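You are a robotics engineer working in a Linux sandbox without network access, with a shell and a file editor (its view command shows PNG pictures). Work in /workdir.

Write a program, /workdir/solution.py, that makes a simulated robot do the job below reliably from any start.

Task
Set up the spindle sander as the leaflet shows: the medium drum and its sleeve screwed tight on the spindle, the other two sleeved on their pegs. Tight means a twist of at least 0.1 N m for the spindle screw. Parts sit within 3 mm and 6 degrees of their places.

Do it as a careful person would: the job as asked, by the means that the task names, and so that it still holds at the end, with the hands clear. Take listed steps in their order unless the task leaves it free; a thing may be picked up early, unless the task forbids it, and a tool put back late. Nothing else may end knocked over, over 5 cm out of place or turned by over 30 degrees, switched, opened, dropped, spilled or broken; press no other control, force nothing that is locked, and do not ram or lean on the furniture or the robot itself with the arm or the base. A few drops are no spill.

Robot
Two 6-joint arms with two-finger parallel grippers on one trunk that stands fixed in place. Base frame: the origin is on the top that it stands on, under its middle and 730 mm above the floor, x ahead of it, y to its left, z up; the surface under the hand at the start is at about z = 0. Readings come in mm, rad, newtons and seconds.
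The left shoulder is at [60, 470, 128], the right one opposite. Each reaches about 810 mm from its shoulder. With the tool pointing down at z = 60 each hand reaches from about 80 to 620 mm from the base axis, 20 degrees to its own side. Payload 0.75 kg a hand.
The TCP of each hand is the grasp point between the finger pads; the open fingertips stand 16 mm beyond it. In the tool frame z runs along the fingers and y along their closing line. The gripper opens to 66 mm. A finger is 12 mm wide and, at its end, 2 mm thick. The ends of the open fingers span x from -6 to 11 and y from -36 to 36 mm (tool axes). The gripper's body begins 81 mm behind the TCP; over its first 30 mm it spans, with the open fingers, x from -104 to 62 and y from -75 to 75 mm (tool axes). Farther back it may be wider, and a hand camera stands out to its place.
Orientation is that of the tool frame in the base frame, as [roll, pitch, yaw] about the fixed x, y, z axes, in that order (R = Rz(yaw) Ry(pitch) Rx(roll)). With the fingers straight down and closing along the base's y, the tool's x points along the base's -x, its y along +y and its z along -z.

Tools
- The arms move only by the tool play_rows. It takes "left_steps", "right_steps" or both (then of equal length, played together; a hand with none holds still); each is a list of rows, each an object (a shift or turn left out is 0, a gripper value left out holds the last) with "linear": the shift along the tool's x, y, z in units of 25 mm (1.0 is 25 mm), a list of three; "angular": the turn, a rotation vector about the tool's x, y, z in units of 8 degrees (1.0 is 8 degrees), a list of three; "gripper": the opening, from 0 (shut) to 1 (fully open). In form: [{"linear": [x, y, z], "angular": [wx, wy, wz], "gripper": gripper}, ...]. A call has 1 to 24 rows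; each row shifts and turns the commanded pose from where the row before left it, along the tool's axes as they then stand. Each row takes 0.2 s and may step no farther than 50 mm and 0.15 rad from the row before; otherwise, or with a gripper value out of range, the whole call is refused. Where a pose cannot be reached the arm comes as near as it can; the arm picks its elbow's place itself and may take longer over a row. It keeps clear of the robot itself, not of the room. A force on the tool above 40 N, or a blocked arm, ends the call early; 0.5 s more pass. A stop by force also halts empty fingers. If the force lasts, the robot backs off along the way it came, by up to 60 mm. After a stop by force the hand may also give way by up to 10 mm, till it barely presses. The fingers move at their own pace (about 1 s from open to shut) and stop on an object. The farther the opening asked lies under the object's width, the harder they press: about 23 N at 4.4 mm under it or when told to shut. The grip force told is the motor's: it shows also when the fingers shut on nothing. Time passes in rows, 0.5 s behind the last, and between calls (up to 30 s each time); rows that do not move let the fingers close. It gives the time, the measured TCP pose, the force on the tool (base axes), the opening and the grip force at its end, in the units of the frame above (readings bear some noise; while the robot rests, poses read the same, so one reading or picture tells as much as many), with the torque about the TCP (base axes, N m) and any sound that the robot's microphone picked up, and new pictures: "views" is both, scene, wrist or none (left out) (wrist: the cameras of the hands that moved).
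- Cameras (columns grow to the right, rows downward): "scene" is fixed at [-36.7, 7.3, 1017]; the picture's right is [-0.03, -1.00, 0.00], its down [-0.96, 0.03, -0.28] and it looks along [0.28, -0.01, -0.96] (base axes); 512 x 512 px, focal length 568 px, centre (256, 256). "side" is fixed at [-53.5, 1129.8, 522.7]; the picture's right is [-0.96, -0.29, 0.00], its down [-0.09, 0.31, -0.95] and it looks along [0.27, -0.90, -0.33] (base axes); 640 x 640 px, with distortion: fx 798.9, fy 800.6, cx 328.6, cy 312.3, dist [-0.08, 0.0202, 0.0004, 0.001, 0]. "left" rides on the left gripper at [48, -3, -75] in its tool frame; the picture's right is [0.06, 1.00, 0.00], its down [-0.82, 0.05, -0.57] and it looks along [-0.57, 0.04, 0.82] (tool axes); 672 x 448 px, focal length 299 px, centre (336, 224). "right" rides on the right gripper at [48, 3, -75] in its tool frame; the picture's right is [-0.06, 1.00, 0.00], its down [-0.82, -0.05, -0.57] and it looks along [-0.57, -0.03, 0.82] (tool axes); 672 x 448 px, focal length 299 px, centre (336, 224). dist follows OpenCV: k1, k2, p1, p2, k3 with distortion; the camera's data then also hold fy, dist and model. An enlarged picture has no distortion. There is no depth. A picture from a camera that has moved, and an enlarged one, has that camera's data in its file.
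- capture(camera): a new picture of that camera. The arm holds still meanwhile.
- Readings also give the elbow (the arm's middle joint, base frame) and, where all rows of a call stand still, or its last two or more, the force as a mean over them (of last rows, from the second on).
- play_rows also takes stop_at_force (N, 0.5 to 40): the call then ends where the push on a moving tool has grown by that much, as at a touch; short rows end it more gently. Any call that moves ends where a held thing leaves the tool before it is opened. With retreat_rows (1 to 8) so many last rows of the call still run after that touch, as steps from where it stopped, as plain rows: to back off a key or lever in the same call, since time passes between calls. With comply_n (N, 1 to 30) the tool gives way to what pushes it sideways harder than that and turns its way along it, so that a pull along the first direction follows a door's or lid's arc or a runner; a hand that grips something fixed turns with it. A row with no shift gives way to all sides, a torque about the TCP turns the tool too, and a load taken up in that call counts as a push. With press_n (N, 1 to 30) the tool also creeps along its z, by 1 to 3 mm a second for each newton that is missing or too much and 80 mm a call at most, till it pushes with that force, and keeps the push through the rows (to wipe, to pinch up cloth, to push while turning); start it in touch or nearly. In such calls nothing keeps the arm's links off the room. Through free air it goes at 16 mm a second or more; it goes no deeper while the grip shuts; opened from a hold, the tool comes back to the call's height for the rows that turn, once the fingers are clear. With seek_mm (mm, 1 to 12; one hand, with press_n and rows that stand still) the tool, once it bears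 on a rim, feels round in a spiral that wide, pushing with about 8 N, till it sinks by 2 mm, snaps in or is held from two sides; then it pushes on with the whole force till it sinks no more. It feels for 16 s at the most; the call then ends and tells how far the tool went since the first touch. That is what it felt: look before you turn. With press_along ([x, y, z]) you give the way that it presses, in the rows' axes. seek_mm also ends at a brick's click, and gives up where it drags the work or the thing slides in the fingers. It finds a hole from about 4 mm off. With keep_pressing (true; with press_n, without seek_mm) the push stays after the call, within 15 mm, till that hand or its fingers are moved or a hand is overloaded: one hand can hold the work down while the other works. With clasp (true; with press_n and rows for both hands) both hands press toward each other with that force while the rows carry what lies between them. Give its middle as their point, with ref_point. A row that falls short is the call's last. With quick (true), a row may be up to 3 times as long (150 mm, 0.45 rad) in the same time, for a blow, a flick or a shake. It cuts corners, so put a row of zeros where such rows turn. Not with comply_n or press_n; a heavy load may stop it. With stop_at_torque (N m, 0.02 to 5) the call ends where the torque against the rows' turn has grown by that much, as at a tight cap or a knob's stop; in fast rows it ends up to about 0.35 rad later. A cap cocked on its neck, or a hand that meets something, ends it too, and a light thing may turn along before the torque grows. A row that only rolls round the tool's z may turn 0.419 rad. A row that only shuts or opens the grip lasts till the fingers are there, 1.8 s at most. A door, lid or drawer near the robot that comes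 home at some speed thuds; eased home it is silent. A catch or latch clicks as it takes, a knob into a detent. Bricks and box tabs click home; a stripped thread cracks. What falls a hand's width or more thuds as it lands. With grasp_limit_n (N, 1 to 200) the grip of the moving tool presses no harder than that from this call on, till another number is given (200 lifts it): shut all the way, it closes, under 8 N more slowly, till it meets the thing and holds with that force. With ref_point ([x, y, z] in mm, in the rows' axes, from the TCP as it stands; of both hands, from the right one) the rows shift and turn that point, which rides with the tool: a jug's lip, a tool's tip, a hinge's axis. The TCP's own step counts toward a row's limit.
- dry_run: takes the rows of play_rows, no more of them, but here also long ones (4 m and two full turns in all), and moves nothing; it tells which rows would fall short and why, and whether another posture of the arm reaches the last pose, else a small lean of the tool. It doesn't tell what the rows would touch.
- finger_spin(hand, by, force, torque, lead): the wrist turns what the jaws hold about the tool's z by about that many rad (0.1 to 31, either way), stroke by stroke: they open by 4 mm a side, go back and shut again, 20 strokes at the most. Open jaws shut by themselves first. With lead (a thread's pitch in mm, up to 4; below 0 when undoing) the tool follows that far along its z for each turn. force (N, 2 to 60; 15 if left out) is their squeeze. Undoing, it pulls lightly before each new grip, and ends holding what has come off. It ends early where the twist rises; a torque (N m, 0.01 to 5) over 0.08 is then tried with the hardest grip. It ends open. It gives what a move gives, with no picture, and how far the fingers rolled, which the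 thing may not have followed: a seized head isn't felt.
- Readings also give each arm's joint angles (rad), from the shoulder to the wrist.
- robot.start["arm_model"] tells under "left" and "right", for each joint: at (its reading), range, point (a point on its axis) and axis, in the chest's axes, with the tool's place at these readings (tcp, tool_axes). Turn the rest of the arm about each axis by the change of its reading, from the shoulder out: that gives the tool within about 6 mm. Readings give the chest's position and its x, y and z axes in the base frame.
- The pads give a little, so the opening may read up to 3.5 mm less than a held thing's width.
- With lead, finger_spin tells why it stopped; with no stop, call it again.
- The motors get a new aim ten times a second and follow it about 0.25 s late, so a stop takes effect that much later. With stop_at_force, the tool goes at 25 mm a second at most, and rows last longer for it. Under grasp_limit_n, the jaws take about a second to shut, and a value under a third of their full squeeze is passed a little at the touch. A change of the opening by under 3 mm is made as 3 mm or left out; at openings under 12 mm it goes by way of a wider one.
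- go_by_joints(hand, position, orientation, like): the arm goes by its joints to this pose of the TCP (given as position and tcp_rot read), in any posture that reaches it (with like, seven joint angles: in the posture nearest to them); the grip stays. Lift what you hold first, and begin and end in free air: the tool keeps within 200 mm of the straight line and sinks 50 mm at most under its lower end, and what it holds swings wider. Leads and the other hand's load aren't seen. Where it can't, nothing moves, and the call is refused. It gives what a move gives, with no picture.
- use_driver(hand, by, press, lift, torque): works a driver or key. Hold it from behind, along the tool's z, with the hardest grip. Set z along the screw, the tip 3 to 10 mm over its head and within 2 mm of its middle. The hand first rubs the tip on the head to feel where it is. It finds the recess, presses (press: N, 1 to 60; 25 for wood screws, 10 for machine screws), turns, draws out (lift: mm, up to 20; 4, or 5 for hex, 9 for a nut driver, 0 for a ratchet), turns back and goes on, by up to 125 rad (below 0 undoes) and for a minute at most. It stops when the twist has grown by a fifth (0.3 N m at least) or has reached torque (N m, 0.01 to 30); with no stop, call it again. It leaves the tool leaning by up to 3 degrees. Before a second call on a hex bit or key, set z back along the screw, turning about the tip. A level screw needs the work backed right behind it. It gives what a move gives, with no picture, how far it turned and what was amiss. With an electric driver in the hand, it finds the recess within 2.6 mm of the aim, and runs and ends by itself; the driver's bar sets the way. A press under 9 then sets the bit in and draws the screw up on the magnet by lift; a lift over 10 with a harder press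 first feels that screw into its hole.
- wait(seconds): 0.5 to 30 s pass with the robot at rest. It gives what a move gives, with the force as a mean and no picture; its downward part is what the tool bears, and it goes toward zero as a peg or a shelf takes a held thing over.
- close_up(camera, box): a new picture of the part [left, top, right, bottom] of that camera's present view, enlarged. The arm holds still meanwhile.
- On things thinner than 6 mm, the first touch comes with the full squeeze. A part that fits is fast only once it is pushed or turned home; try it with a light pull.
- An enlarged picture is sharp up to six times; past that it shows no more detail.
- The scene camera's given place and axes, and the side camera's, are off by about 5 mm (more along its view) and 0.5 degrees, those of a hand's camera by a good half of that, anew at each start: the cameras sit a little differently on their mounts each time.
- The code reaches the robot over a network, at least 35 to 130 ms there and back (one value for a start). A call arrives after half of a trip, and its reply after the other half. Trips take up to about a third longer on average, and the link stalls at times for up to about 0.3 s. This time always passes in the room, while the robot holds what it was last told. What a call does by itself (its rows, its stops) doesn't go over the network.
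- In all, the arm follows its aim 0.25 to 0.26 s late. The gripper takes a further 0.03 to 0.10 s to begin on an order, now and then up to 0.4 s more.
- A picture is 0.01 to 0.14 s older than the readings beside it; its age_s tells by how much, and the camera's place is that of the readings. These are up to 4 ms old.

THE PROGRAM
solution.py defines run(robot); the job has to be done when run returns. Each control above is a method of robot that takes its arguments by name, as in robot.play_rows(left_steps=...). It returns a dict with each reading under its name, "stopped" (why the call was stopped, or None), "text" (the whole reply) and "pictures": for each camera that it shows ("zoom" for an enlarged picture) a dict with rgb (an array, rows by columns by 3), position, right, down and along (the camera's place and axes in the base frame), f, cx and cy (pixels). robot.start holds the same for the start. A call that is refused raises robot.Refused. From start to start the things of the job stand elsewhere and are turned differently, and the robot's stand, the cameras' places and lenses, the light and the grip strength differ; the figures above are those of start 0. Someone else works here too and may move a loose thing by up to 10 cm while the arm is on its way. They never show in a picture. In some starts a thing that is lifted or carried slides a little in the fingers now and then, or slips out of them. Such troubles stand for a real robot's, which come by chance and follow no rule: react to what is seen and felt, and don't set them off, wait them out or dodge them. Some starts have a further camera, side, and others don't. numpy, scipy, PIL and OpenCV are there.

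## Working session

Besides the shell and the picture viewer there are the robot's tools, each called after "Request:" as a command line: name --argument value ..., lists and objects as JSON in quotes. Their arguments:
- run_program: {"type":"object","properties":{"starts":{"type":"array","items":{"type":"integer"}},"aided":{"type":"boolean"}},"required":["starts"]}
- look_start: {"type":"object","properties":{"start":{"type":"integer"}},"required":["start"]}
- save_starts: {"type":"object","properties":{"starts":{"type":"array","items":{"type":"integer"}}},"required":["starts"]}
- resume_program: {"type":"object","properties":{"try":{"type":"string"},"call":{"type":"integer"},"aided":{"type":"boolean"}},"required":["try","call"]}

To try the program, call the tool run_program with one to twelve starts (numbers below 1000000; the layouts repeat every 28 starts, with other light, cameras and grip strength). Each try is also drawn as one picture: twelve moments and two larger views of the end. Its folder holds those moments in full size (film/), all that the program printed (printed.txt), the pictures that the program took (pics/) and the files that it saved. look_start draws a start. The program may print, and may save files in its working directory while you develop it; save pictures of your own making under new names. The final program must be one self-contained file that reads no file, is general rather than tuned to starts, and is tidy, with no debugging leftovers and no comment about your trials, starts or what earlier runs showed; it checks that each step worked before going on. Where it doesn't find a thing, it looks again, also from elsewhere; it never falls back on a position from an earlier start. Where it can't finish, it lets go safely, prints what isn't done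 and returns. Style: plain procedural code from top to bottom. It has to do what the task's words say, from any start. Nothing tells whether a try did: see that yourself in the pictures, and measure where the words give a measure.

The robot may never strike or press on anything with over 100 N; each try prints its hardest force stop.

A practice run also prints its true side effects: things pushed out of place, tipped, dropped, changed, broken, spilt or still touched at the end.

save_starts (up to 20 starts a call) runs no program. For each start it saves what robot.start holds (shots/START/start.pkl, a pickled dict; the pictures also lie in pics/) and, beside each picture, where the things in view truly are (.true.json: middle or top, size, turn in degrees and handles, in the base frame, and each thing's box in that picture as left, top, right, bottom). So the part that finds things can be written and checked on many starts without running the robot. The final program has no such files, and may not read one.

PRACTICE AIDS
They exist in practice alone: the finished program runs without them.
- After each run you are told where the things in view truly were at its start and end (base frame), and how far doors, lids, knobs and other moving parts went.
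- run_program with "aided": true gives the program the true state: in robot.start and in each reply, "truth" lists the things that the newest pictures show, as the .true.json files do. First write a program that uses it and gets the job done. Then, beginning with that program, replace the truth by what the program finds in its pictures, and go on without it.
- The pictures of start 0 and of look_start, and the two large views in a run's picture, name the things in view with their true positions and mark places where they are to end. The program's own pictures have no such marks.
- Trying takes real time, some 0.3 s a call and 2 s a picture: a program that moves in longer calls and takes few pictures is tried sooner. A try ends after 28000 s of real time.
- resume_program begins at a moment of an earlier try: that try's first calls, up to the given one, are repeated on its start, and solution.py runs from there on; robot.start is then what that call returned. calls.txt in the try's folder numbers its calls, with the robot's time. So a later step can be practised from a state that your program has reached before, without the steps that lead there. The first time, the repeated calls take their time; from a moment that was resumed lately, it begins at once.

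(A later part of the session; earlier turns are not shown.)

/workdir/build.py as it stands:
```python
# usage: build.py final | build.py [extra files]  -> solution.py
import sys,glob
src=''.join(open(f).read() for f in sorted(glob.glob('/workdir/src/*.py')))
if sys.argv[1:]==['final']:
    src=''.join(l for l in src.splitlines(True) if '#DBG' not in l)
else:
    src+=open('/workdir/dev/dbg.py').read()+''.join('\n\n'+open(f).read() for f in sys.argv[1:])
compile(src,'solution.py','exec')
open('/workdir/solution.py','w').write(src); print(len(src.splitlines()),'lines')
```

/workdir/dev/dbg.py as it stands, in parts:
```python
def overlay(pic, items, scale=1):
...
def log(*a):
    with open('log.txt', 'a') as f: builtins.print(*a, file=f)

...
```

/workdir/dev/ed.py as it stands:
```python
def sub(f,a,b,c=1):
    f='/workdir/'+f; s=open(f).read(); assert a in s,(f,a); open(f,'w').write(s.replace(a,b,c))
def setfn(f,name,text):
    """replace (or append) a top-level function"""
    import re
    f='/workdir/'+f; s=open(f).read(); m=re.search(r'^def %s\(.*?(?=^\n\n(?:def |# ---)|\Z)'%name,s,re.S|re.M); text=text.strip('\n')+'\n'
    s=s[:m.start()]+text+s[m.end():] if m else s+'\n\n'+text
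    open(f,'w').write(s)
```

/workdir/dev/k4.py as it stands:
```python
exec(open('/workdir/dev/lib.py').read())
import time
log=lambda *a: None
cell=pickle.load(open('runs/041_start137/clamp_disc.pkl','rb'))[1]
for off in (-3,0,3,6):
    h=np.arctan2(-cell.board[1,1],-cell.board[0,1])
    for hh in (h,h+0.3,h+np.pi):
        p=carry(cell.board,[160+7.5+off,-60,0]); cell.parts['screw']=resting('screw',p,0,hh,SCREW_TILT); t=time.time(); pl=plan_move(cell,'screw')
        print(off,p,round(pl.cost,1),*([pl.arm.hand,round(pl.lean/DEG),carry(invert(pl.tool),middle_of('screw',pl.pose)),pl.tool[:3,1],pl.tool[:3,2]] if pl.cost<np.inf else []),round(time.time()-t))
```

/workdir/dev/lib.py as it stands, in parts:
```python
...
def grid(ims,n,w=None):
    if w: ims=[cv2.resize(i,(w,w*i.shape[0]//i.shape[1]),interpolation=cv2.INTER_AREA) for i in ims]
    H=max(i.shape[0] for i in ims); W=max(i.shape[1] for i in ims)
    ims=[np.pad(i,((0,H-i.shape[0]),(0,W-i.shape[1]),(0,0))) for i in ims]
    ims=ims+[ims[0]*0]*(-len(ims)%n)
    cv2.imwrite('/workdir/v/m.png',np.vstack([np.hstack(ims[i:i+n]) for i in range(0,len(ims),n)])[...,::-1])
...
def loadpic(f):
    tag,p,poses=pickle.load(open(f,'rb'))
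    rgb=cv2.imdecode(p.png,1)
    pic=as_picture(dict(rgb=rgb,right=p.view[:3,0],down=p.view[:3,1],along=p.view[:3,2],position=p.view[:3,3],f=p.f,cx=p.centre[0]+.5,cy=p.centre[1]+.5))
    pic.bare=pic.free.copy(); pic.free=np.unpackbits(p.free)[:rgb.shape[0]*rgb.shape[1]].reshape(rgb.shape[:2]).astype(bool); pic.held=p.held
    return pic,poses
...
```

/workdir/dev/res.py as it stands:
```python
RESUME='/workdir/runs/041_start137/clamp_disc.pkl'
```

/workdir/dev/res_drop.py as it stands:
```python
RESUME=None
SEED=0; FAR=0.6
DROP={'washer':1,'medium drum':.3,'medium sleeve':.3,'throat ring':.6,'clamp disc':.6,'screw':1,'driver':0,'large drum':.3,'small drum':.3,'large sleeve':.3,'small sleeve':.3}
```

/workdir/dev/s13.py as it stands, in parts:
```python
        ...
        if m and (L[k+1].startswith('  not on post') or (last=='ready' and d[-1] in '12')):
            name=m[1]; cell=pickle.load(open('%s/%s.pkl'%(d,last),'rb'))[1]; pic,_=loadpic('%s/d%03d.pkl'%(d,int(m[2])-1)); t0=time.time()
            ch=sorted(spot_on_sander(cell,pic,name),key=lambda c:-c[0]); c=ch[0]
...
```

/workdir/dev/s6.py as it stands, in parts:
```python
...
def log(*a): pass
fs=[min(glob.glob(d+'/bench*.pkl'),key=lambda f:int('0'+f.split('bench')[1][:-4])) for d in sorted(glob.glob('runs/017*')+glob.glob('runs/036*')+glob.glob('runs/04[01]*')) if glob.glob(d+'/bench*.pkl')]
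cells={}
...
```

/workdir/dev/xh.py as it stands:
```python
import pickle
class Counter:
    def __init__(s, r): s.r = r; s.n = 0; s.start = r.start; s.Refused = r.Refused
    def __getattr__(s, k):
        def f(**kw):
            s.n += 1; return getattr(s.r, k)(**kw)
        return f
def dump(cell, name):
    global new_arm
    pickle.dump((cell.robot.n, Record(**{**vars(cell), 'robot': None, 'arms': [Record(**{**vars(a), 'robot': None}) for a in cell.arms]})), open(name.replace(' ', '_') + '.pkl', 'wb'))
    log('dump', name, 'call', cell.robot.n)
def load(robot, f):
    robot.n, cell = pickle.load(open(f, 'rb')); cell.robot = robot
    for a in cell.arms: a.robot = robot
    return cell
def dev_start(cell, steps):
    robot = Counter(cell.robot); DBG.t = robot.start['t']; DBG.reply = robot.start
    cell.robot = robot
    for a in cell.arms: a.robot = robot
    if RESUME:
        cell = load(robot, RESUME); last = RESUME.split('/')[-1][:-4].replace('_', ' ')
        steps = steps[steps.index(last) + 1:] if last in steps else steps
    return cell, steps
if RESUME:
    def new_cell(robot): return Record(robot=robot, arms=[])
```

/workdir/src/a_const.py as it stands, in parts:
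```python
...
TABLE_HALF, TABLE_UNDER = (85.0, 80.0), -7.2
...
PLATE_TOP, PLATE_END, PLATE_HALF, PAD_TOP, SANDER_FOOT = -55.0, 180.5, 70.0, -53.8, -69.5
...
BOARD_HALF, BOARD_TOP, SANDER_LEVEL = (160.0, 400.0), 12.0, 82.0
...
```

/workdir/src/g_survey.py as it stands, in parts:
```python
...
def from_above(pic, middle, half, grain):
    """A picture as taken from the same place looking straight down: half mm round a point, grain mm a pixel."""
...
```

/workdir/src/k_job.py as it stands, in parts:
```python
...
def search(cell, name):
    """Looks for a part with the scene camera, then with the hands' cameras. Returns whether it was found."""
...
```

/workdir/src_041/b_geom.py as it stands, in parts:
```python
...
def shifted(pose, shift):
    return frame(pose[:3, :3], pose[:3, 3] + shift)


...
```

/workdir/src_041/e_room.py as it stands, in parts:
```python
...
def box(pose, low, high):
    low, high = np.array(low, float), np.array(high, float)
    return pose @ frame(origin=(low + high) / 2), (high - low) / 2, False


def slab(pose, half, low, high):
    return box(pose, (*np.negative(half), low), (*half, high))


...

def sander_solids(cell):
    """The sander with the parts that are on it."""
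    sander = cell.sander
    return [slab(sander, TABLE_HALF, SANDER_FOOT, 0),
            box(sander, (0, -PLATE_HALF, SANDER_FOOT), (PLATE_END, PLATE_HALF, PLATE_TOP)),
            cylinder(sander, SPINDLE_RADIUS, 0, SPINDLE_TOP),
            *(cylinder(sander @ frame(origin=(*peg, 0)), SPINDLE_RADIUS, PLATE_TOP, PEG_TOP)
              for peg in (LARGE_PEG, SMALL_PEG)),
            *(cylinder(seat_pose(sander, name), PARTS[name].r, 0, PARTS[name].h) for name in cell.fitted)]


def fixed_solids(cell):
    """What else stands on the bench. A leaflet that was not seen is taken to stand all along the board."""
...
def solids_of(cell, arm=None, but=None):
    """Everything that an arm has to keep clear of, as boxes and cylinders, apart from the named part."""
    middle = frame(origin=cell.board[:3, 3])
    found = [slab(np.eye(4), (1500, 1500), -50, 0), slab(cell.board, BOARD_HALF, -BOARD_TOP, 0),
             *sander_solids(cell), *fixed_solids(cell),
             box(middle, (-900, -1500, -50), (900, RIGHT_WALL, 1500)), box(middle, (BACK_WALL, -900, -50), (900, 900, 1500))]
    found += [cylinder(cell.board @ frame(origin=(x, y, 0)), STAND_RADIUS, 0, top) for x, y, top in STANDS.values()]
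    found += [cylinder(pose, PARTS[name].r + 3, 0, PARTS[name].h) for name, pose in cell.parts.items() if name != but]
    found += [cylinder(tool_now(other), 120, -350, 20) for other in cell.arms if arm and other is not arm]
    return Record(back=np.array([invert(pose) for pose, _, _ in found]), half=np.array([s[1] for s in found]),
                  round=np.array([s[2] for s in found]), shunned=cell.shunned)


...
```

Request:
resume_program --try "041_start137" --call 271

```text
start 137: the program ran to its end; ended at 1088 s after 430 calls; force stops 0; side effects: none; picture: runs/044_start137/film.png
truly, at the start (base frame, mm): spindle sander middle [221.0, -29.0, 82.0], turned 109.0 degrees; bottom washer middle [393.0, 198.0, 23.0], turned -91.0 degrees; medium rubber drum middle [378.0, 380.0, 47.0], turned -150.0 degrees; medium sanding sleeve middle [505.0, 363.0, 47.0], turned 26.0 degrees; small rubber drum middle [432.0, -78.0, 47.0], turned -48.0 degrees; small sanding sleeve middle [570.0, -266.0, 15.0], turned -92.0 degrees; large rubber drum middle [445.0, 59.0, 47.0], turned 90.0 degrees; large sanding sleeve middle [419.0, -174.0, 47.0], turned -177.0 degrees; throat ring middle [390.0, 283.0, 26.0], turned -91.0 degrees; clamp disc middle [331.0, -294.0, 17.0], turned -101.0 degrees; spindle screw middle [522.0, -60.0, 4.0], turned 24.0 degrees; spindle sander board middle [355.0, 9.0, 12.0], turned -91.0 degrees; electric cross screwdriver middle [448.0, -333.0, 171.0], turned -91.0 degrees; way bar (green end pushed in: it drives in; red: o middle [443.0, -333.0, 120.0], slid to 5.0 (shut -5.0, open 5.0); electric cross screwdriver shaft middle [448.0, -333.0, 67.0], turned to -0.0 degrees (shut 0.0, open 360.0); tool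 block middle [449.0, -333.0, 47.0], turned -91.0 degrees
truly, at the end (base frame, mm): spindle sander middle [221.0, -29.0, 82.0], turned 109.0 degrees; bottom washer middle [237.0, -74.0, 76.0], turned 11.0 degrees; medium rubber drum middle [237.0, -74.0, 114.0], turned -50.0 degrees; medium sanding sleeve middle [237.0, -74.0, 113.0], turned -103.0 degrees; small rubber drum middle [235.0, 70.0, 63.0], turned -69.0 degrees; small sanding sleeve middle [235.0, 69.0, 63.0], turned -3.0 degrees; large rubber drum middle [163.0, 46.0, 63.0], turned 72.0 degrees; large sanding sleeve middle [163.0, 46.0, 63.0], turned 133.0 degrees; throat ring middle [237.0, -73.0, 78.0], turned 16.0 degrees; clamp disc middle [237.0, -74.0, 153.0], turned -66.0 degrees; electric cross screwdriver middle [446.0, -334.0, 171.0], turned -92.0 degrees; way bar (green end pushed in: it drives in; red: o middle [441.0, -334.0, 120.0], slid to 5.0 (shut -5.0, open 5.0); electric cross screwdriver shaft middle [446.0, -333.0, 67.0], turned to -2519.8 degrees (shut 0.0, open 360.0); tool block middle [446.0, -333.0, 47.0], turned -91.0 degrees
truly, parts that move: way bar (green end pushed in: it drives in; red: o slides from -5 (shut) to 5 (open) mm: 5 at the start, 5 to 5 on the way, 5 at the end; electric cross screwdriver shaft turns from 0 (shut) to 360 (open) degrees: -0 at the start, -2519.8 to -0 on the way, -2519.8 at the end
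The sander is set up.
```

```bash
cd /workdir && ./lgq 044_start137 screw "large drum" | grep -v "  driver\|  head\| tip \|socket" | head -70
```

```text
===== screw 0 429.1
no plan screw
  part screw 1 0.69 [522.33 -59.4    3.77] [ 0.82  1.02 -0.87] [0.08 0.99 0.14] [0.66 0.69]
  over 2 [0.52 0.02]
plan screw 28.3 right 12 433.2 [   0.49   -0.86    0.15  262.36 -282.6    14.87]
  part screw 3 0.75 [523.3  -59.25   0.86] [ 1.11  1.15 -3.78] [0.09 0.99 0.14] [0.72 0.75]
  part screw 4 0.8 [522.59 -59.39   4.89] [ 0.27 -0.03  0.25] [0.08 0.99 0.14] [0.79 0.8 ]
  part screw 5 0.7 [522.4  -58.98   5.05] [-0.19  0.4   0.16] [0.1  0.99 0.14] [0.62 0.7 ]
  at grasp [ -1.3   -2.52 -10.92] [ 2.3  1.  11.6] 452.2
shun right
===== screw 1 454.3
plan screw 34.8 right -12 454.3 [   0.49   -0.86    0.15  262.36 -282.6    14.87]
  part screw 6 0.63 [521.4  -59.27   5.93] [-0.95  0.76  1.29] [0.06 0.99 0.14] [0.63 0.63]
  over 7 [0.63 0.13]
  part screw 8 0.83 [521.39 -59.19   4.02] [-1.91  0.06  3.15] [0.08 0.98 0.15] [0.7  0.83]
  part screw 9 0.8 [521.76 -59.06   3.86] [ 0.37  0.14 -0.15] [0.08 0.98 0.16] [0.8  0.76]
  at grasp [-2.86  0.06 -3.35] [-2.8 -1.5  5.5] 481.8
shun right
===== screw 2 484.2
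plan screw 29.2 right 20 484.2 [   0.86   -0.49    0.15  258.02 -286.95   14.87]
  part screw 10 0.74 [522.19 -59.24   4.1 ] [-0.09  0.07 -0.54] [0.11 0.98 0.15] [0.74 0.72]
  part screw 11 0.72 [522.11 -58.21   2.69] [-0.24  1.19 -1.95] [0.09 0.99 0.14] [0.68 0.72]
  part screw 12 0.63 [521.29 -58.62   4.11] [-0.82 -0.4   1.42] [0.1  0.98 0.14] [0.63 0.63]
  at grasp [ -2.94  -0.95 -11.48] [-2.  -1.2  9.3] 504.2
shun right
===== screw 3 506.6
plan screw 30.6 right 12 506.6 [   0.49   -0.86    0.15  262.36 -282.6    14.87]
  part screw 13 0.67 [521.77 -59.32   2.78] [-0.41 -0.08 -1.32] [0.09 0.99 0.14] [0.67 0.67]
  over 14 [0.46 0.06]
  part screw 15 0.84 [521.74 -58.86   4.04] [-0.45  0.38 -0.06] [0.08 0.99 0.15] [0.84 0.84]
  part screw 16 0.77 [522.   -59.04   4.46] [ 0.26 -0.18  0.42] [0.08 0.99 0.15] [0.77 0.76]
  at grasp [ -1.84  -1.29 -12.71] [ 1.7  1.  10.9] 521.8
shun right
===== screw 4 524.2
plan screw 29.4 right -12 524.2 [   0.49   -0.86    0.15  262.36 -282.6    14.87]
  part screw 17 0.64 [520.11 -58.86   2.5 ] [-0.86 -0.   -2.14] [0.04 0.99 0.14] [0.64 0.63]
  over 18 [0.61 0.13]
  part screw 19 0.87 [521.33 -59.45   4.04] [ 0.19  1.11 -0.61] [0.08 0.98 0.15] [0.87 0.87]
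  part screw 20 0.8 [521.08 -59.29   3.5 ] [-0.25  0.17 -0.53] [0.08 0.98 0.16] [0.8  0.79]
  at grasp [-3.19  0.18 -2.36] [2.2 2.  9.6] 551.9
  width -1.9 30.9
put down screw [ 262.36 -282.6    14.87] [ 0.49 -0.86  0.15] 0.6877494459467066
STOP 568.5 right stopped in row 8 (right hand): the held thing left the tool; the commanded pose is now the measured one
shun right
===== screw 5 574.5
  scores screw [(np.float64(0.42), np.float64(254.0), np.float64(-243.0), np.float64(17.0)), (np.float64(0.11), np.float64(25
plan screw 9.9 right 90 578.9 [   0.86   -0.49    0.15  218.78 -246.2    14.87]
  part screw 21 0.63 [ 255.49 -243.23   13.18] [ 1.12  0.11 -3.46] [0.11 0.98 0.14] [0.51 0.63]
  over 22 [0.41 0.12 0.04]
  part screw 23 0.57 [ 254.88 -243.86   14.59] [ 0.51 -0.51 -2.05] [0.11 0.98 0.14] [0.54 0.57]
  part screw 24 0.67 [ 254.75 -244.44   16.22] [-0.13 -0.59  1.62] [0.11 0.98 0.14] [0.67 0.67]
  at grasp [-0.44  1.    0.29] [-0.6  1.1  0.6] 612.0
  width -1.4 31.1
  held screw 25 0.65 [0.1  0.37 0.01] [ 1.13 -0.02  0.  ] y -0.06
put down screw [ 218.78 -246.2    14.87] [ 0.86 -0.49  0.15] 1.0674251822065774
STOP 622.3 right stopped in row 20 (right hand): the held thing left the tool; the commanded pose is now the measured one
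shun right
===== screw 6 628.2
  scores screw [(np.float64(0.51), np.float64(235.0), np.float64(-249.0), np.float64(17.0)), (np.float64(0.12), np.float64(24
plan screw 5.2 right -54 633.4 
  part screw 26 0.88 [ 235.01 -251.25   15.12] [-0.42 -1.81 -1.52] [0.92 0.35 0.16] [0.88 0.87]
  part screw 27 0.81 [ 235.67 -250.92   15.29] [ 0.24 -1.48 -1.35] [0.92 0.35 0.16] [0.79 0.81]
  part screw 28 0.76 [ 236.01 -250.77   15.74] [0.34 0.15 0.45] [0.92 0.35 0.16] [0.76 0.76]
  at grasp [ 0.52  0.75 -0.31] [ 0.3 -1.5  3.6] 664.7
  width -1.4 31.3
  held screw 29 0.82 [ 0.26  1.24 -0.5 ] [ 3.44 -0.05 -0.  ] y -0.04
 entered [-0.42  0.14 -5.75] [ 0.09 -0.11] [0.3 1.1 0.8]
 down -0.3 [-0.58 -0.08 12.35] [ 0.01 -0.02] [1.  0.4 1.5]
  post screw 35 0.96 [0.48 0.13 5.86] [0.4  0.96 0.96 0.96 0.36] [ 0.9  5.9  6.4  6.7 12.6]
dump screw call 432
```

```bash
cd /workdir && ./lgs 044_start137 "driver" "large drum" | grep "press\|unwind\|settled\|returned"; cat > /tmp/e6.py <<'EOF'
exec(open('/workdir/dev/ed.py').read())
sub('src/e_room.py','''def sander_solids(cell):
    """The sander with the parts that are on it."""
    sander = cell.sander
    return [slab(sander, TABLE_HALF, SANDER_FOOT, 0),
            box(sander, (0, -PLATE_HALF, SANDER_FOOT), (PLATE_END, PLATE_HALF, PLATE_TOP)),''','''def sander_solids(cell, foot=SANDER_FOOT):
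    """The sander from the level foot upward, with the parts that are on it."""
    sander = cell.sander
    return [slab(sander, TABLE_HALF, foot, 0), box(sander, (0, -PLATE_HALF, foot), (PLATE_END, PLATE_HALF, PLATE_TOP)),''')
sub('src/e_room.py',"""slab(cell.board, BOARD_HALF, -BOARD_TOP, 0),
             *sander_solids(cell), *fixed_solids(cell),""","""slab(cell.board, BOARD_HALF, -50, 0),
             *sander_solids(cell, SANDER_FOOT - 50), *fixed_solids(cell),""")
EOF
python3 /tmp/e6.py; sed -i 's/for off in (-3,0,3,6)/for off in (-5,-2,0,3,6)/; s/for hh in (h,h+0.3,h+np.pi)/for hh in (h,h+0.5)/' dev/k4.py; python3 dev/k4.py;  python3 dev/k3.py 2 5 8 9 10 14 17 22 25
```

```text
 press [ 5.7   0.72 -3.63] [-1.  2.  6.] [-0.08  0.23  0.06]  745.3
 press [ 6.7   0.24 -7.58] [ 0.9 -0.6  9.9] [-0.39  0.02  0.53]  click 749.8
 unwind 0.06 [-0.02 -0.16  0.  ] 
 settled [ 0.    0.52  0.4  -0.63  0.   -0.17] 756.1
 returned [0.29 0.58 0.55] [-0.3 -0.8 -1.7]
-5 [515.27 -57.49  12.  ] 27.7 right -12 [ 3.  0. 13.] [-0.02 -1.    0.  ] [ 0.21 -0.   -0.98] 2
-5 [515.27 -57.49  12.  ] 28.9 right -12 [-0.5  0.  13. ] [ 0.22 -0.98  0.  ] [ 0.2   0.05 -0.98] 2
-2 [518.27 -57.54  12.  ] 27.9 right -12 [-0.5  0.  13. ] [ 0.24 -0.97  0.  ] [ 0.2   0.05 -0.98] 1
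-2 [518.27 -57.54  12.  ] 27.7 right -12 [-0.5  0.  13. ] [ 0.22 -0.98  0.  ] [ 0.2   0.05 -0.98] 1
0 [520.27 -57.58  12.  ] 28.3 right -12 [-0.5  0.  13. ] [ 0.24 -0.97  0.  ] [ 0.2   0.05 -0.98] 2
0 [520.27 -57.58  12.  ] 28.2 right -12 [-0.5  0.  13. ] [ 0.22 -0.98  0.  ] [ 0.2   0.05 -0.98] 2
3 [523.27 -57.64  12.  ] 29.1 right -12 [-0.5 -0.  13. ] [ 0.24 -0.97  0.  ] [ 0.2   0.05 -0.98] 2
3 [523.27 -57.64  12.  ] 29.0 right -12 [ 3.  0. 13.] [ 0.22 -0.98  0.  ] [ 0.2   0.05 -0.98] 2
6 [526.27 -57.69  12.  ] 29.0 right 20 [ 6.5  0.  13. ] [-0.69  0.72  0.  ] [ 0.25  0.24 -0.94] 1
6 [526.27 -57.69  12.  ] 28.5 right 20 [ 6.5  0.  13. ] [-0.68  0.74  0.  ] [ 0.25  0.23 -0.94] 1
2 l0:2 l8:3 l-52:11 l0:3 r0:4 l-50:4 r15:3 l0:2 l15:4 r-30:7
5 l0:3 l15:3 l15:4 l0:3 r0:6 l-62:5 r0:1 r75:14>(316,-407)r0:2[9s] r0:2 r0:3
8 l8:4 l15:3 l22:5 l8:4 r-15:9 r20:20>(377,-270)r-50:4[2s] r0:1 r0:2 r0:3 r60:10>(347,-324)r0:3[4s]
9 l0:2 l0:2 l8:3 l0:3 r-22:11 l105:19>(458,326)l-50:3[4s] r0:2 r75:16>(218,-145)r0:2[11s] r0:2 r0:3
10 l0:2 r-30:5 l0:2 l0:3 r15:8 l-50:4 l8:2 r22:5 r0:2 r8:6
14 l15:5 r22:4 l22:5 l15:6 r0:5 l-50:4 r0:1 r0:2 r0:2 r0:3
17 l0:2 l0:2 l22:4 l0:3 r-30:11 l-58:6 r0:1 r-60:14 r0:3 r8:5
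22 l0:2 l-60:9 l8:3 l0:3 r-8:7 l-58:5 r0:1 r-60:9 r0:3 r0:3
25 l15:5 l-30:4 l-30:5 l-15:6 r0:4 r-12:27>(263,-279)r-50:4[2s] l8:2 r15:4 r0:3 r75:19>(416,87)l0:3[3s]
```

```bash
cd /workdir && python3 build.py dev/res_drop.py dev/xh.py dev/xd.py
```

```text
2356 lines
```

Request:
run_program --starts '[140,141,143,144,146,147]'

```text
start 140: the program ran to its end; ended at 1498 s after 730 calls; force stops 0; side effects: none; picture: runs/045_start140/film.png
truly, at the start (base frame, mm): spindle sander middle [281.0, -39.0, 82.0], turned -89.0 degrees; bottom washer middle [354.0, 155.0, 23.0], turned -89.0 degrees; medium rubber drum middle [425.0, -25.0, 47.0], turned 12.0 degrees; medium sanding sleeve middle [309.0, 324.0, 47.0], turned -42.0 degrees; small rubber drum middle [164.0, -151.0, 47.0], turned 176.0 degrees; small sanding sleeve middle [293.0, -229.0, 47.0], turned 69.0 degrees; large rubber drum middle [180.0, -250.0, 47.0], turned 97.0 degrees; large sanding sleeve middle [416.0, -250.0, 47.0], turned -121.0 degrees; throat ring middle [347.0, 240.0, 26.0], turned -89.0 degrees; clamp disc middle [267.0, -320.0, 17.0], turned 31.0 degrees; spindle screw middle [266.0, 268.0, 16.0], turned 11.0 degrees; spindle sander board middle [321.0, -36.0, 12.0], turned -89.0 degrees; electric cross screwdriver middle [424.0, -374.0, 171.0], turned -89.0 degrees; way bar (green end pushed in: it drives in; red: o middle [420.0, -374.0, 120.0], slid to 5.0 (shut -5.0, open 5.0); electric cross screwdriver shaft middle [425.0, -374.0, 67.0], turned to -0.0 degrees (shut 0.0, open 360.0); spindle sander leaflet middle [600.0, 18.0, 133.0], turned -91.0 degrees
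truly, at the end (base frame, mm): spindle sander middle [281.0, -39.0, 82.0], turned -89.0 degrees; bottom washer middle [280.0, 8.0, 77.0], turned -86.0 degrees; medium rubber drum middle [280.0, 8.0, 114.0], turned 1.0 degrees; medium sanding sleeve middle [281.0, 8.0, 114.0], turned 179.0 degrees; small rubber drum middle [164.0, -151.0, 47.0], turned 176.0 degrees; small sanding sleeve middle [293.0, -229.0, 47.0], turned 69.0 degrees; large rubber drum middle [180.0, -250.0, 47.0], turned 97.0 degrees; large sanding sleeve middle [416.0, -250.0, 47.0], turned -121.0 degrees; throat ring middle [281.0, 9.0, 78.0], turned 106.0 degrees; clamp disc middle [281.0, 9.0, 154.0], turned -117.0 degrees; spindle screw middle [339.0, 14.0, 94.0], turned 43.0 degrees; electric cross screwdriver middle [424.0, -373.0, 171.0], turned -89.0 degrees; way bar (green end pushed in: it drives in; red: o middle [420.0, -374.0, 120.0], slid to 5.0 (shut -5.0, open 5.0); electric cross screwdriver shaft middle [425.0, -374.0, 67.0], turned to -0.1 degrees (shut 0.0, open 360.0); tool block middle [425.0, -374.0, 47.0], turned -89.0 degrees
truly, parts that move: way bar (green end pushed in: it drives in; red: o slides from -5 (shut) to 5 (open) mm: 5 at the start, 5 to 5 on the way, 5 at the end; electric cross screwdriver shaft turns from 0 (shut) to 360 (open) degrees: -0 at the start, -0.2 to 0.1 on the way, -0.1 at the end
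Not done: screw, tighten, large drum, small drum, large sleeve, small sleeve

start 141: the program ran to its end; ended at 2880 s after 1150 calls; force stops 0; side effects: none; picture: runs/045_start141/film.png
truly, at the start (base frame, mm): spindle sander middle [179.0, 50.0, 80.0], turned -80.0 degrees; bottom washer middle [358.0, 212.0, 23.0], turned -90.0 degrees; medium rubber drum middle [342.0, 46.0, 47.0], turned -95.0 degrees; medium sanding sleeve middle [234.0, 245.0, 47.0], turned -39.0 degrees; small rubber drum middle [164.0, -136.0, 47.0], turned -31.0 degrees; small sanding sleeve middle [283.0, -169.0, 47.0], turned -25.0 degrees; large rubber drum middle [234.0, -257.0, 47.0], turned 125.0 degrees; large sanding sleeve middle [357.0, -213.0, 47.0], turned 116.0 degrees; throat ring middle [354.0, 297.0, 26.0], turned -90.0 degrees; clamp disc middle [421.0, 18.0, 17.0], turned 1.0 degrees; spindle screw middle [410.0, 339.0, 16.0], turned -92.0 degrees; spindle sander board middle [322.0, 22.0, 12.0], turned -90.0 degrees; electric cross screwdriver middle [419.0, -318.0, 171.0], turned -90.0 degrees; way bar (green end pushed in: it drives in; red: o middle [414.0, -318.0, 120.0], slid to 5.0 (shut -5.0, open 5.0); spindle sander leaflet middle [613.0, -12.0, 133.0], turned -93.0 degrees; electric cross screwdriver shaft middle [420.0, -318.0, 67.0], turned to -0.0 degrees (shut 0.0, open 360.0)
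truly, at the end (base frame, mm): spindle sander middle [179.0, 50.0, 80.0], turned -80.0 degrees; bottom washer middle [170.0, 96.0, 74.0], turned 148.0 degrees; medium rubber drum middle [168.0, 96.0, 112.0], turned -71.0 degrees; medium sanding sleeve middle [167.0, 97.0, 111.0], turned 7.0 degrees; small rubber drum middle [164.0, -136.0, 47.0], turned -31.0 degrees; small sanding sleeve middle [283.0, -169.0, 47.0], turned -25.0 degrees; large rubber drum middle [234.0, -257.0, 47.0], turned 125.0 degrees; large sanding sleeve middle [357.0, -213.0, 47.0], turned 116.0 degrees; throat ring middle [171.0, 97.0, 76.0], turned -177.0 degrees; clamp disc middle [165.0, 96.0, 151.0], turned 30.0 degrees; spindle screw middle [190.0, 54.0, 85.0], turned -96.0 degrees; electric cross screwdriver middle [419.0, -317.0, 171.0], turned -90.0 degrees; way bar (green end pushed in: it drives in; red: o middle [414.0, -318.0, 120.0], slid to 5.0 (shut -5.0, open 5.0); electric cross screwdriver shaft middle [420.0, -318.0, 67.0], turned to -0.5 degrees (shut 0.0, open 360.0); tool block middle [420.0, -318.0, 47.0], turned -90.0 degrees
truly, parts that move: way bar (green end pushed in: it drives in; red: o slides from -5 (shut) to 5 (open) mm: 5 at the start, 5 to 5 on the way, 5 at the end; electric cross screwdriver shaft turns from 0 (shut) to 360 (open) degrees: -0 at the start, -0.5 to -0 on the way, -0.5 at the end
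Not done: screw, tighten, large drum, small drum, large sleeve, small sleeve

start 143: the program ran to its end; ended at 1278 s after 584 calls; force stops 0; side effects: none; picture: runs/045_start143/film.png
truly, at the start (base frame, mm): spindle sander middle [227.0, 38.0, 82.0], turned -105.0 degrees; bottom washer middle [393.0, 162.0, 23.0], turned -92.0 degrees; medium rubber drum middle [484.0, 331.0, 47.0], turned -163.0 degrees; medium sanding sleeve middle [463.0, -9.0, 47.0], turned -157.0 degrees; small rubber drum middle [370.0, -353.0, 47.0], turned -63.0 degrees; small sanding sleeve middle [337.0, -158.0, 47.0], turned 133.0 degrees; large rubber drum middle [442.0, -134.0, 47.0], turned 59.0 degrees; large sanding sleeve middle [470.0, -237.0, 47.0], turned -157.0 degrees; throat ring middle [391.0, 247.0, 26.0], turned -92.0 degrees; clamp disc middle [231.0, -207.0, 17.0], turned -158.0 degrees; spindle screw middle [472.0, -77.0, 16.0], turned 20.0 degrees; electric cross screwdriver middle [436.0, -369.0, 171.0], turned -92.0 degrees; spindle sander board middle [351.0, -26.0, 12.0], turned -92.0 degrees; way bar (green end pushed in: it drives in; red: o middle [431.0, -369.0, 120.0], slid to 5.0 (shut -5.0, open 5.0); electric cross screwdriver shaft middle [437.0, -370.0, 67.0], turned to -0.0 degrees (shut 0.0, open 360.0); tool block middle [437.0, -370.0, 47.0], turned -92.0 degrees
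truly, at the end (base frame, mm): spindle sander middle [227.0, 38.0, 82.0], turned -105.0 degrees; bottom washer middle [240.0, 85.0, 77.0], turned -91.0 degrees; medium rubber drum middle [240.0, 84.0, 114.0], turned 163.0 degrees; medium sanding sleeve middle [240.0, 84.0, 114.0], turned 160.0 degrees; small rubber drum middle [370.0, -353.0, 47.0], turned -63.0 degrees; small sanding sleeve middle [337.0, -158.0, 47.0], turned 133.0 degrees; large rubber drum middle [400.0, -58.0, 47.0], turned 58.0 degrees; large sanding sleeve middle [470.0, -237.0, 47.0], turned -157.0 degrees; throat ring middle [240.0, 84.0, 78.0], turned -91.0 degrees; clamp disc middle [239.0, 84.0, 154.0], turned -45.0 degrees; spindle screw middle [267.0, 113.0, 94.0], turned 4.0 degrees; electric cross screwdriver middle [436.0, -369.0, 171.0], turned -92.0 degrees; way bar (green end pushed in: it drives in; red: o middle [431.0, -369.0, 120.0], slid to 5.0 (shut -5.0, open 5.0); electric cross screwdriver shaft middle [437.0, -370.0, 67.0], turned to -0.7 degrees (shut 0.0, open 360.0); tool block middle [437.0, -370.0, 47.0], turned -92.0 degrees
truly, parts that move: way bar (green end pushed in: it drives in; red: o slides from -5 (shut) to 5 (open) mm: 5 at the start, 5 to 5 on the way, 5 at the end; electric cross screwdriver shaft turns from 0 (shut) to 360 (open) degrees: -0 at the start, -0.8 to -0 on the way, -0.7 at the end
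Not done: screw, tighten, large drum, small drum, large sleeve, small sleeve

start 144: the program ran to its end; ended at 1015 s after 519 calls; force stops 0; side effects: none; picture: runs/045_start144/film.png
truly, at the start (base frame, mm): spindle sander middle [248.0, -7.0, 80.0], turned 10.0 degrees; bottom washer middle [398.0, 193.0, 23.0], turned -90.0 degrees; medium rubber drum middle [265.0, 207.0, 47.0], turned -83.0 degrees; medium sanding sleeve middle [506.0, 361.0, 47.0], turned 67.0 degrees; small rubber drum middle [457.0, 113.0, 47.0], turned -137.0 degrees; small sanding sleeve middle [281.0, -271.0, 47.0], turned -147.0 degrees; large rubber drum middle [485.0, 10.0, 47.0], turned 7.0 degrees; large sanding sleeve middle [413.0, -218.0, 47.0], turned -144.0 degrees; throat ring middle [394.0, 278.0, 26.0], turned -90.0 degrees; clamp disc middle [224.0, -224.0, 17.0], turned -21.0 degrees; spindle screw middle [506.0, 218.0, 16.0], turned 3.0 degrees; spindle sander board middle [362.0, 3.0, 12.0], turned -90.0 degrees; electric cross screwdriver middle [459.0, -337.0, 171.0], turned -90.0 degrees; way bar (green end pushed in: it drives in; red: o middle [455.0, -337.0, 120.0], slid to 5.0 (shut -5.0, open 5.0); electric cross screwdriver shaft middle [460.0, -337.0, 67.0], turned to -0.0 degrees (shut 0.0, open 360.0); tool block middle [460.0, -337.0, 47.0], turned -90.0 degrees
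truly, at the end (base frame, mm): spindle sander middle [248.0, -7.0, 80.0], turned 10.0 degrees; bottom washer middle [201.0, -15.0, 73.0], turned -146.0 degrees; medium rubber drum middle [201.0, -15.0, 111.0], turned -30.0 degrees; medium sanding sleeve middle [201.0, -15.0, 110.0], turned 14.0 degrees; small rubber drum middle [457.0, 113.0, 47.0], turned -137.0 degrees; small sanding sleeve middle [281.0, -271.0, 47.0], turned -147.0 degrees; large rubber drum middle [485.0, 10.0, 47.0], turned 7.0 degrees; large sanding sleeve middle [413.0, -218.0, 47.0], turned -144.0 degrees; throat ring middle [198.0, -15.0, 141.0], turned -137.0 degrees; clamp disc middle [224.0, -224.0, 17.0], turned -21.0 degrees; spindle screw middle [506.0, 218.0, 16.0], turned 3.0 degrees; electric cross screwdriver middle [459.0, -336.0, 171.0], turned -90.0 degrees; way bar (green end pushed in: it drives in; red: o middle [455.0, -337.0, 120.0], slid to 5.0 (shut -5.0, open 5.0); electric cross screwdriver shaft middle [460.0, -337.0, 67.0], turned to -0.0 degrees (shut 0.0, open 360.0); tool block middle [460.0, -337.0, 47.0], turned -90.0 degrees
truly, parts that move: way bar (green end pushed in: it drives in; red: o slides from -5 (shut) to 5 (open) mm: 5 at the start, 5 to 5 on the way, 5 at the end; electric cross screwdriver shaft turns from 0 (shut) to 360 (open) degrees: -0 at the start, -0 to -0 on the way, -0 at the end
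Not done: throat ring, clamp disc, screw, tighten, large drum, small drum, large sleeve, small sleeve

start 146: the program ran to its end; ended at 3116 s after 1095 calls; force stops 0; side effects: none; picture: runs/045_start146/film.png
truly, at the start (base frame, mm): spindle sander middle [184.0, 66.0, 82.0], turned 70.0 degrees; bottom washer middle [360.0, 187.0, 23.0], turned -90.0 degrees; medium rubber drum middle [431.0, 151.0, 47.0], turned 28.0 degrees; medium sanding sleeve middle [440.0, 45.0, 47.0], turned -3.0 degrees; small rubber drum middle [228.0, -177.0, 47.0], turned -3.0 degrees; small sanding sleeve middle [299.0, -267.0, 47.0], turned 28.0 degrees; large rubber drum middle [427.0, -86.0, 47.0], turned -121.0 degrees; large sanding sleeve middle [338.0, -339.0, 47.0], turned 167.0 degrees; throat ring middle [354.0, 272.0, 26.0], turned -90.0 degrees; clamp disc middle [179.0, -244.0, 17.0], turned -26.0 degrees; spindle screw middle [455.0, 364.0, 16.0], turned 61.0 degrees; spindle sander board middle [327.0, -2.0, 12.0], turned -90.0 degrees; electric cross screwdriver middle [430.0, -342.0, 171.0], turned -90.0 degrees; way bar (green end pushed in: it drives in; red: o middle [425.0, -342.0, 121.0], slid to 5.0 (shut -5.0, open 5.0); spindle sander leaflet middle [617.0, 48.0, 133.0], turned -92.0 degrees; electric cross screwdriver shaft middle [430.0, -342.0, 67.0], turned to -0.0 degrees (shut 0.0, open 360.0)
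truly, at the end (base frame, mm): spindle sander middle [184.0, 67.0, 82.0], turned 70.0 degrees; bottom washer middle [169.0, 22.0, 75.0], turned -106.0 degrees; medium rubber drum middle [165.0, 22.0, 112.0], turned 30.0 degrees; medium sanding sleeve middle [165.0, 22.0, 112.0], turned 30.0 degrees; small rubber drum middle [228.0, -177.0, 47.0], turned -3.0 degrees; small sanding sleeve middle [299.0, -267.0, 47.0], turned 28.0 degrees; large rubber drum middle [427.0, -86.0, 47.0], turned -121.0 degrees; large sanding sleeve middle [338.0, -339.0, 47.0], turned 167.0 degrees; throat ring middle [168.0, 22.0, 76.0], turned -84.0 degrees; clamp disc middle [161.0, 21.0, 151.0], turned -85.0 degrees; spindle screw middle [41.0, 56.0, 4.0], turned 47.0 degrees; electric cross screwdriver middle [430.0, -343.0, 171.0], turned -90.0 degrees; way bar (green end pushed in: it drives in; red: o middle [425.0, -343.0, 121.0], slid to 5.0 (shut -5.0, open 5.0); electric cross screwdriver shaft middle [430.0, -342.0, 67.0], turned to 0.6 degrees (shut 0.0, open 360.0); tool block middle [429.0, -342.0, 47.0], turned -90.0 degrees
truly, parts that move: way bar (green end pushed in: it drives in; red: o slides from -5 (shut) to 5 (open) mm: 5 at the start, 5 to 5 on the way, 5 at the end; electric cross screwdriver shaft turns from 0 (shut) to 360 (open) degrees: -0 at the start, -0 to 0.6 on the way, 0.6 at the end
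Not done: screw, tighten, large drum, small drum, large sleeve, small sleeve

start 147: the program ran to its end; ended at 2665 s after 1133 calls; force stops 0; side effects: none; picture: runs/045_start147/film.png
truly, at the start (base frame, mm): spindle sander middle [291.0, 53.0, 82.0], turned -90.0 degrees; bottom washer middle [366.0, 245.0, 23.0], turned -90.0 degrees; medium rubber drum middle [479.0, 388.0, 47.0], turned -174.0 degrees; medium sanding sleeve middle [453.0, 98.0, 47.0], turned 73.0 degrees; small rubber drum middle [180.0, 86.0, 47.0], turned 88.0 degrees; small sanding sleeve middle [354.0, -286.0, 47.0], turned -91.0 degrees; large rubber drum middle [447.0, -21.0, 47.0], turned -172.0 degrees; large sanding sleeve middle [279.0, -182.0, 47.0], turned -34.0 degrees; throat ring middle [361.0, 330.0, 26.0], turned -90.0 degrees; clamp disc middle [459.0, -92.0, 17.0], turned 140.0 degrees; spindle screw middle [429.0, 150.0, 16.0], turned 49.0 degrees; electric cross screwdriver middle [430.0, -284.0, 171.0], turned -90.0 degrees; way bar (green end pushed in: it drives in; red: o middle [426.0, -284.0, 120.0], slid to 5.0 (shut -5.0, open 5.0); electric cross screwdriver shaft middle [431.0, -285.0, 67.0], turned to -0.0 degrees (shut 0.0, open 360.0); spindle sander board middle [331.0, 55.0, 12.0], turned -90.0 degrees; tool block middle [431.0, -285.0, 47.0], turned -90.0 degrees
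truly, at the end (base frame, mm): spindle sander middle [291.0, 53.0, 82.0], turned -90.0 degrees; bottom washer middle [291.0, 101.0, 77.0], turned -40.0 degrees; medium rubber drum middle [291.0, 101.0, 114.0], turned -137.0 degrees; medium sanding sleeve middle [290.0, 101.0, 114.0], turned 66.0 degrees; small rubber drum middle [180.0, 86.0, 47.0], turned 88.0 degrees; small sanding sleeve middle [354.0, -286.0, 47.0], turned -91.0 degrees; large rubber drum middle [447.0, -21.0, 47.0], turned -172.0 degrees; large sanding sleeve middle [279.0, -182.0, 47.0], turned -34.0 degrees; throat ring middle [291.0, 100.0, 78.0], turned -136.0 degrees; clamp disc middle [291.0, 101.0, 154.0], turned -61.0 degrees; spindle screw middle [248.0, 69.0, 94.0], turned 60.0 degrees; electric cross screwdriver middle [430.0, -284.0, 171.0], turned -90.0 degrees; way bar (green end pushed in: it drives in; red: o middle [426.0, -284.0, 120.0], slid to 5.0 (shut -5.0, open 5.0); electric cross screwdriver shaft middle [431.0, -284.0, 67.0], turned to -0.1 degrees (shut 0.0, open 360.0); tool block middle [431.0, -285.0, 47.0], turned -90.0 degrees
truly, parts that move: way bar (green end pushed in: it drives in; red: o slides from -5 (shut) to 5 (open) mm: 5 at the start, 5 to 5 on the way, 5 at the end; electric cross screwdriver shaft turns from 0 (shut) to 360 (open) degrees: -0 at the start, -0.4 to -0 on the way, -0.1 at the end
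Not done: screw, tighten, large drum, small drum, large sleeve, small sleeve
```

```bash
cd /workdir && for s in 140 141 143 144 146 147; do echo "## $s"; grep "^DROP\|^dump\|^=====" runs/045_start$s/log.txt | awk '/^DROP/{printf "%s; ",$0} /^=====/{n=$(NF-1)} /^dump/{if (n>0) printf "[%s %s: %d] ",$2,$3,n+1; n=0}'; echo; done; for s in 140 141 143 146 147; do echo "## $s"; ./lgs 045_start$s screw "" 400 | grep "scores" | sed 's/np.float64//g; s/[()]//g; s/\.0,/,/g' | head -2; done
```

```text
## 140
DROP washer 52.2 133.0; [washer call: 3] DROP medium drum 54.6 243.0; [medium drum: 10] DROP medium sleeve 3.9 857.4; [medium sleeve: 2] DROP throat ring 54.6 990.6; [throat ring: 3] DROP screw 57.5 1235.6; 
## 141
DROP washer 56.0 121.0; [washer call: 4] DROP medium sleeve 53.1 353.2; [medium sleeve: 2] DROP throat ring 3.0 513.7; [throat ring: 3] DROP clamp disc 60.0 584.3; [clamp disc: 2] DROP screw 59.6 716.9; 
## 143
DROP washer 61.3 136.4; [washer call: 2] DROP medium sleeve 60.1 313.8; [medium sleeve: 2] DROP clamp disc 53.7 575.9; [clamp disc: 2] DROP screw 4.9 688.7; 
## 144
DROP washer 2.2 176.7; [washer call: 4] DROP medium drum 2.1 288.9; [medium drum: 2] DROP throat ring 2.1 484.9; 
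## 146
DROP washer 2.2 125.5; [washer call: 3] DROP clamp disc 58.0 415.6; [clamp disc: 2] DROP screw 4.9 542.9; 
## 147
DROP washer 56.2 121.4; [washer call: 2] DROP medium drum 2.1 239.6; [medium drum: 2] DROP throat ring 2.1 425.7; [throat ring: 2] [clamp disc: 4] DROP screw 53.0 807.1; 
## 140
  scores screw [0.08, 303, -219, 17, 0.07, 276, -223, 17, 0.06, 276, -231, 17.0]
  scores screw [0.09, 304, -219, 17, 0.07, 276, -223, 17, 0.06, 276, -231, 17.0]
## 141
  scores screw [0.06, 298, -160, 17, 0.05, 172, -150, 17, 0.04, 206, 167, 89.0]
  scores screw [0.05, 172, -150, 17, 0.05, 206, 167, 89, 0.04, 304, -198, 17.0]
## 143
  scores screw [0.08, 654, -287, 5, 0.05, 696, -278, 5, 0.03, 263, 114, 88.0]
  scores screw [0.08, 654, -287, 5, 0.05, 696, -278, 5, 0.03, 263, 114, 88.0]
## 146
  scores screw [0.09, 339, -360, 17, 0.07, 276, -267, 17, 0.07, 311, -267, 17.0]
  scores screw [0.1, 339, -360, 17, 0.09, 277, -267, 17, 0.06, 310, -265, 17.0]
## 147
  scores screw [0.08, 246, 72, 89, 0.07, 593, 621, 5, 0.07, 516, 621, 5.0]
  scores screw [0.09, 621, 621, 5, 0.08, 617, 621, 5, 0.08, 516, 621, 5.0]
```

```bash
cd /workdir && cat > dev/s14.py <<'EOF'
exec(open('/workdir/dev/lib.py').read())
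import re
P={140:[339,14,94],141:[190,54,85],143:[267,113,94],146:[41,56,4],147:[248,69,94]}
ims=[]; ims2=[]
for s,p in P.items():
    d='runs/045_start%d'%s; cell=pickle.load(open(d+'/clamp_disc.pkl','rb'))[1]
    f=max(glob.glob(d+'/bench*.pkl'),key=lambda f:int(re.search(r'bench(\d+)',f)[1])); pic,_=loadpic(f); pic.view=shifted(pic.view,cell.scene_shift)
    ims.append(overlay(from_above(pic,np.array(p,float),45,0.35),[]))
    L=open(d+'/log.txt').read(); n=[int(m[1]) for m in re.finditer(r'  search (\d+) ',L[L.index('DROP screw'):])]
    if n: pic,_=loadpic(d+'/d%03d.pkl'%n[0]); ims2.append(overlay(from_above(pic,np.array(p,float),45,0.35),[]))
    else: ims2.append(ims[-1]*0)
grid(ims+ims2,5)
EOF
python3 dev/s14.py
```

```text
(no output)
```

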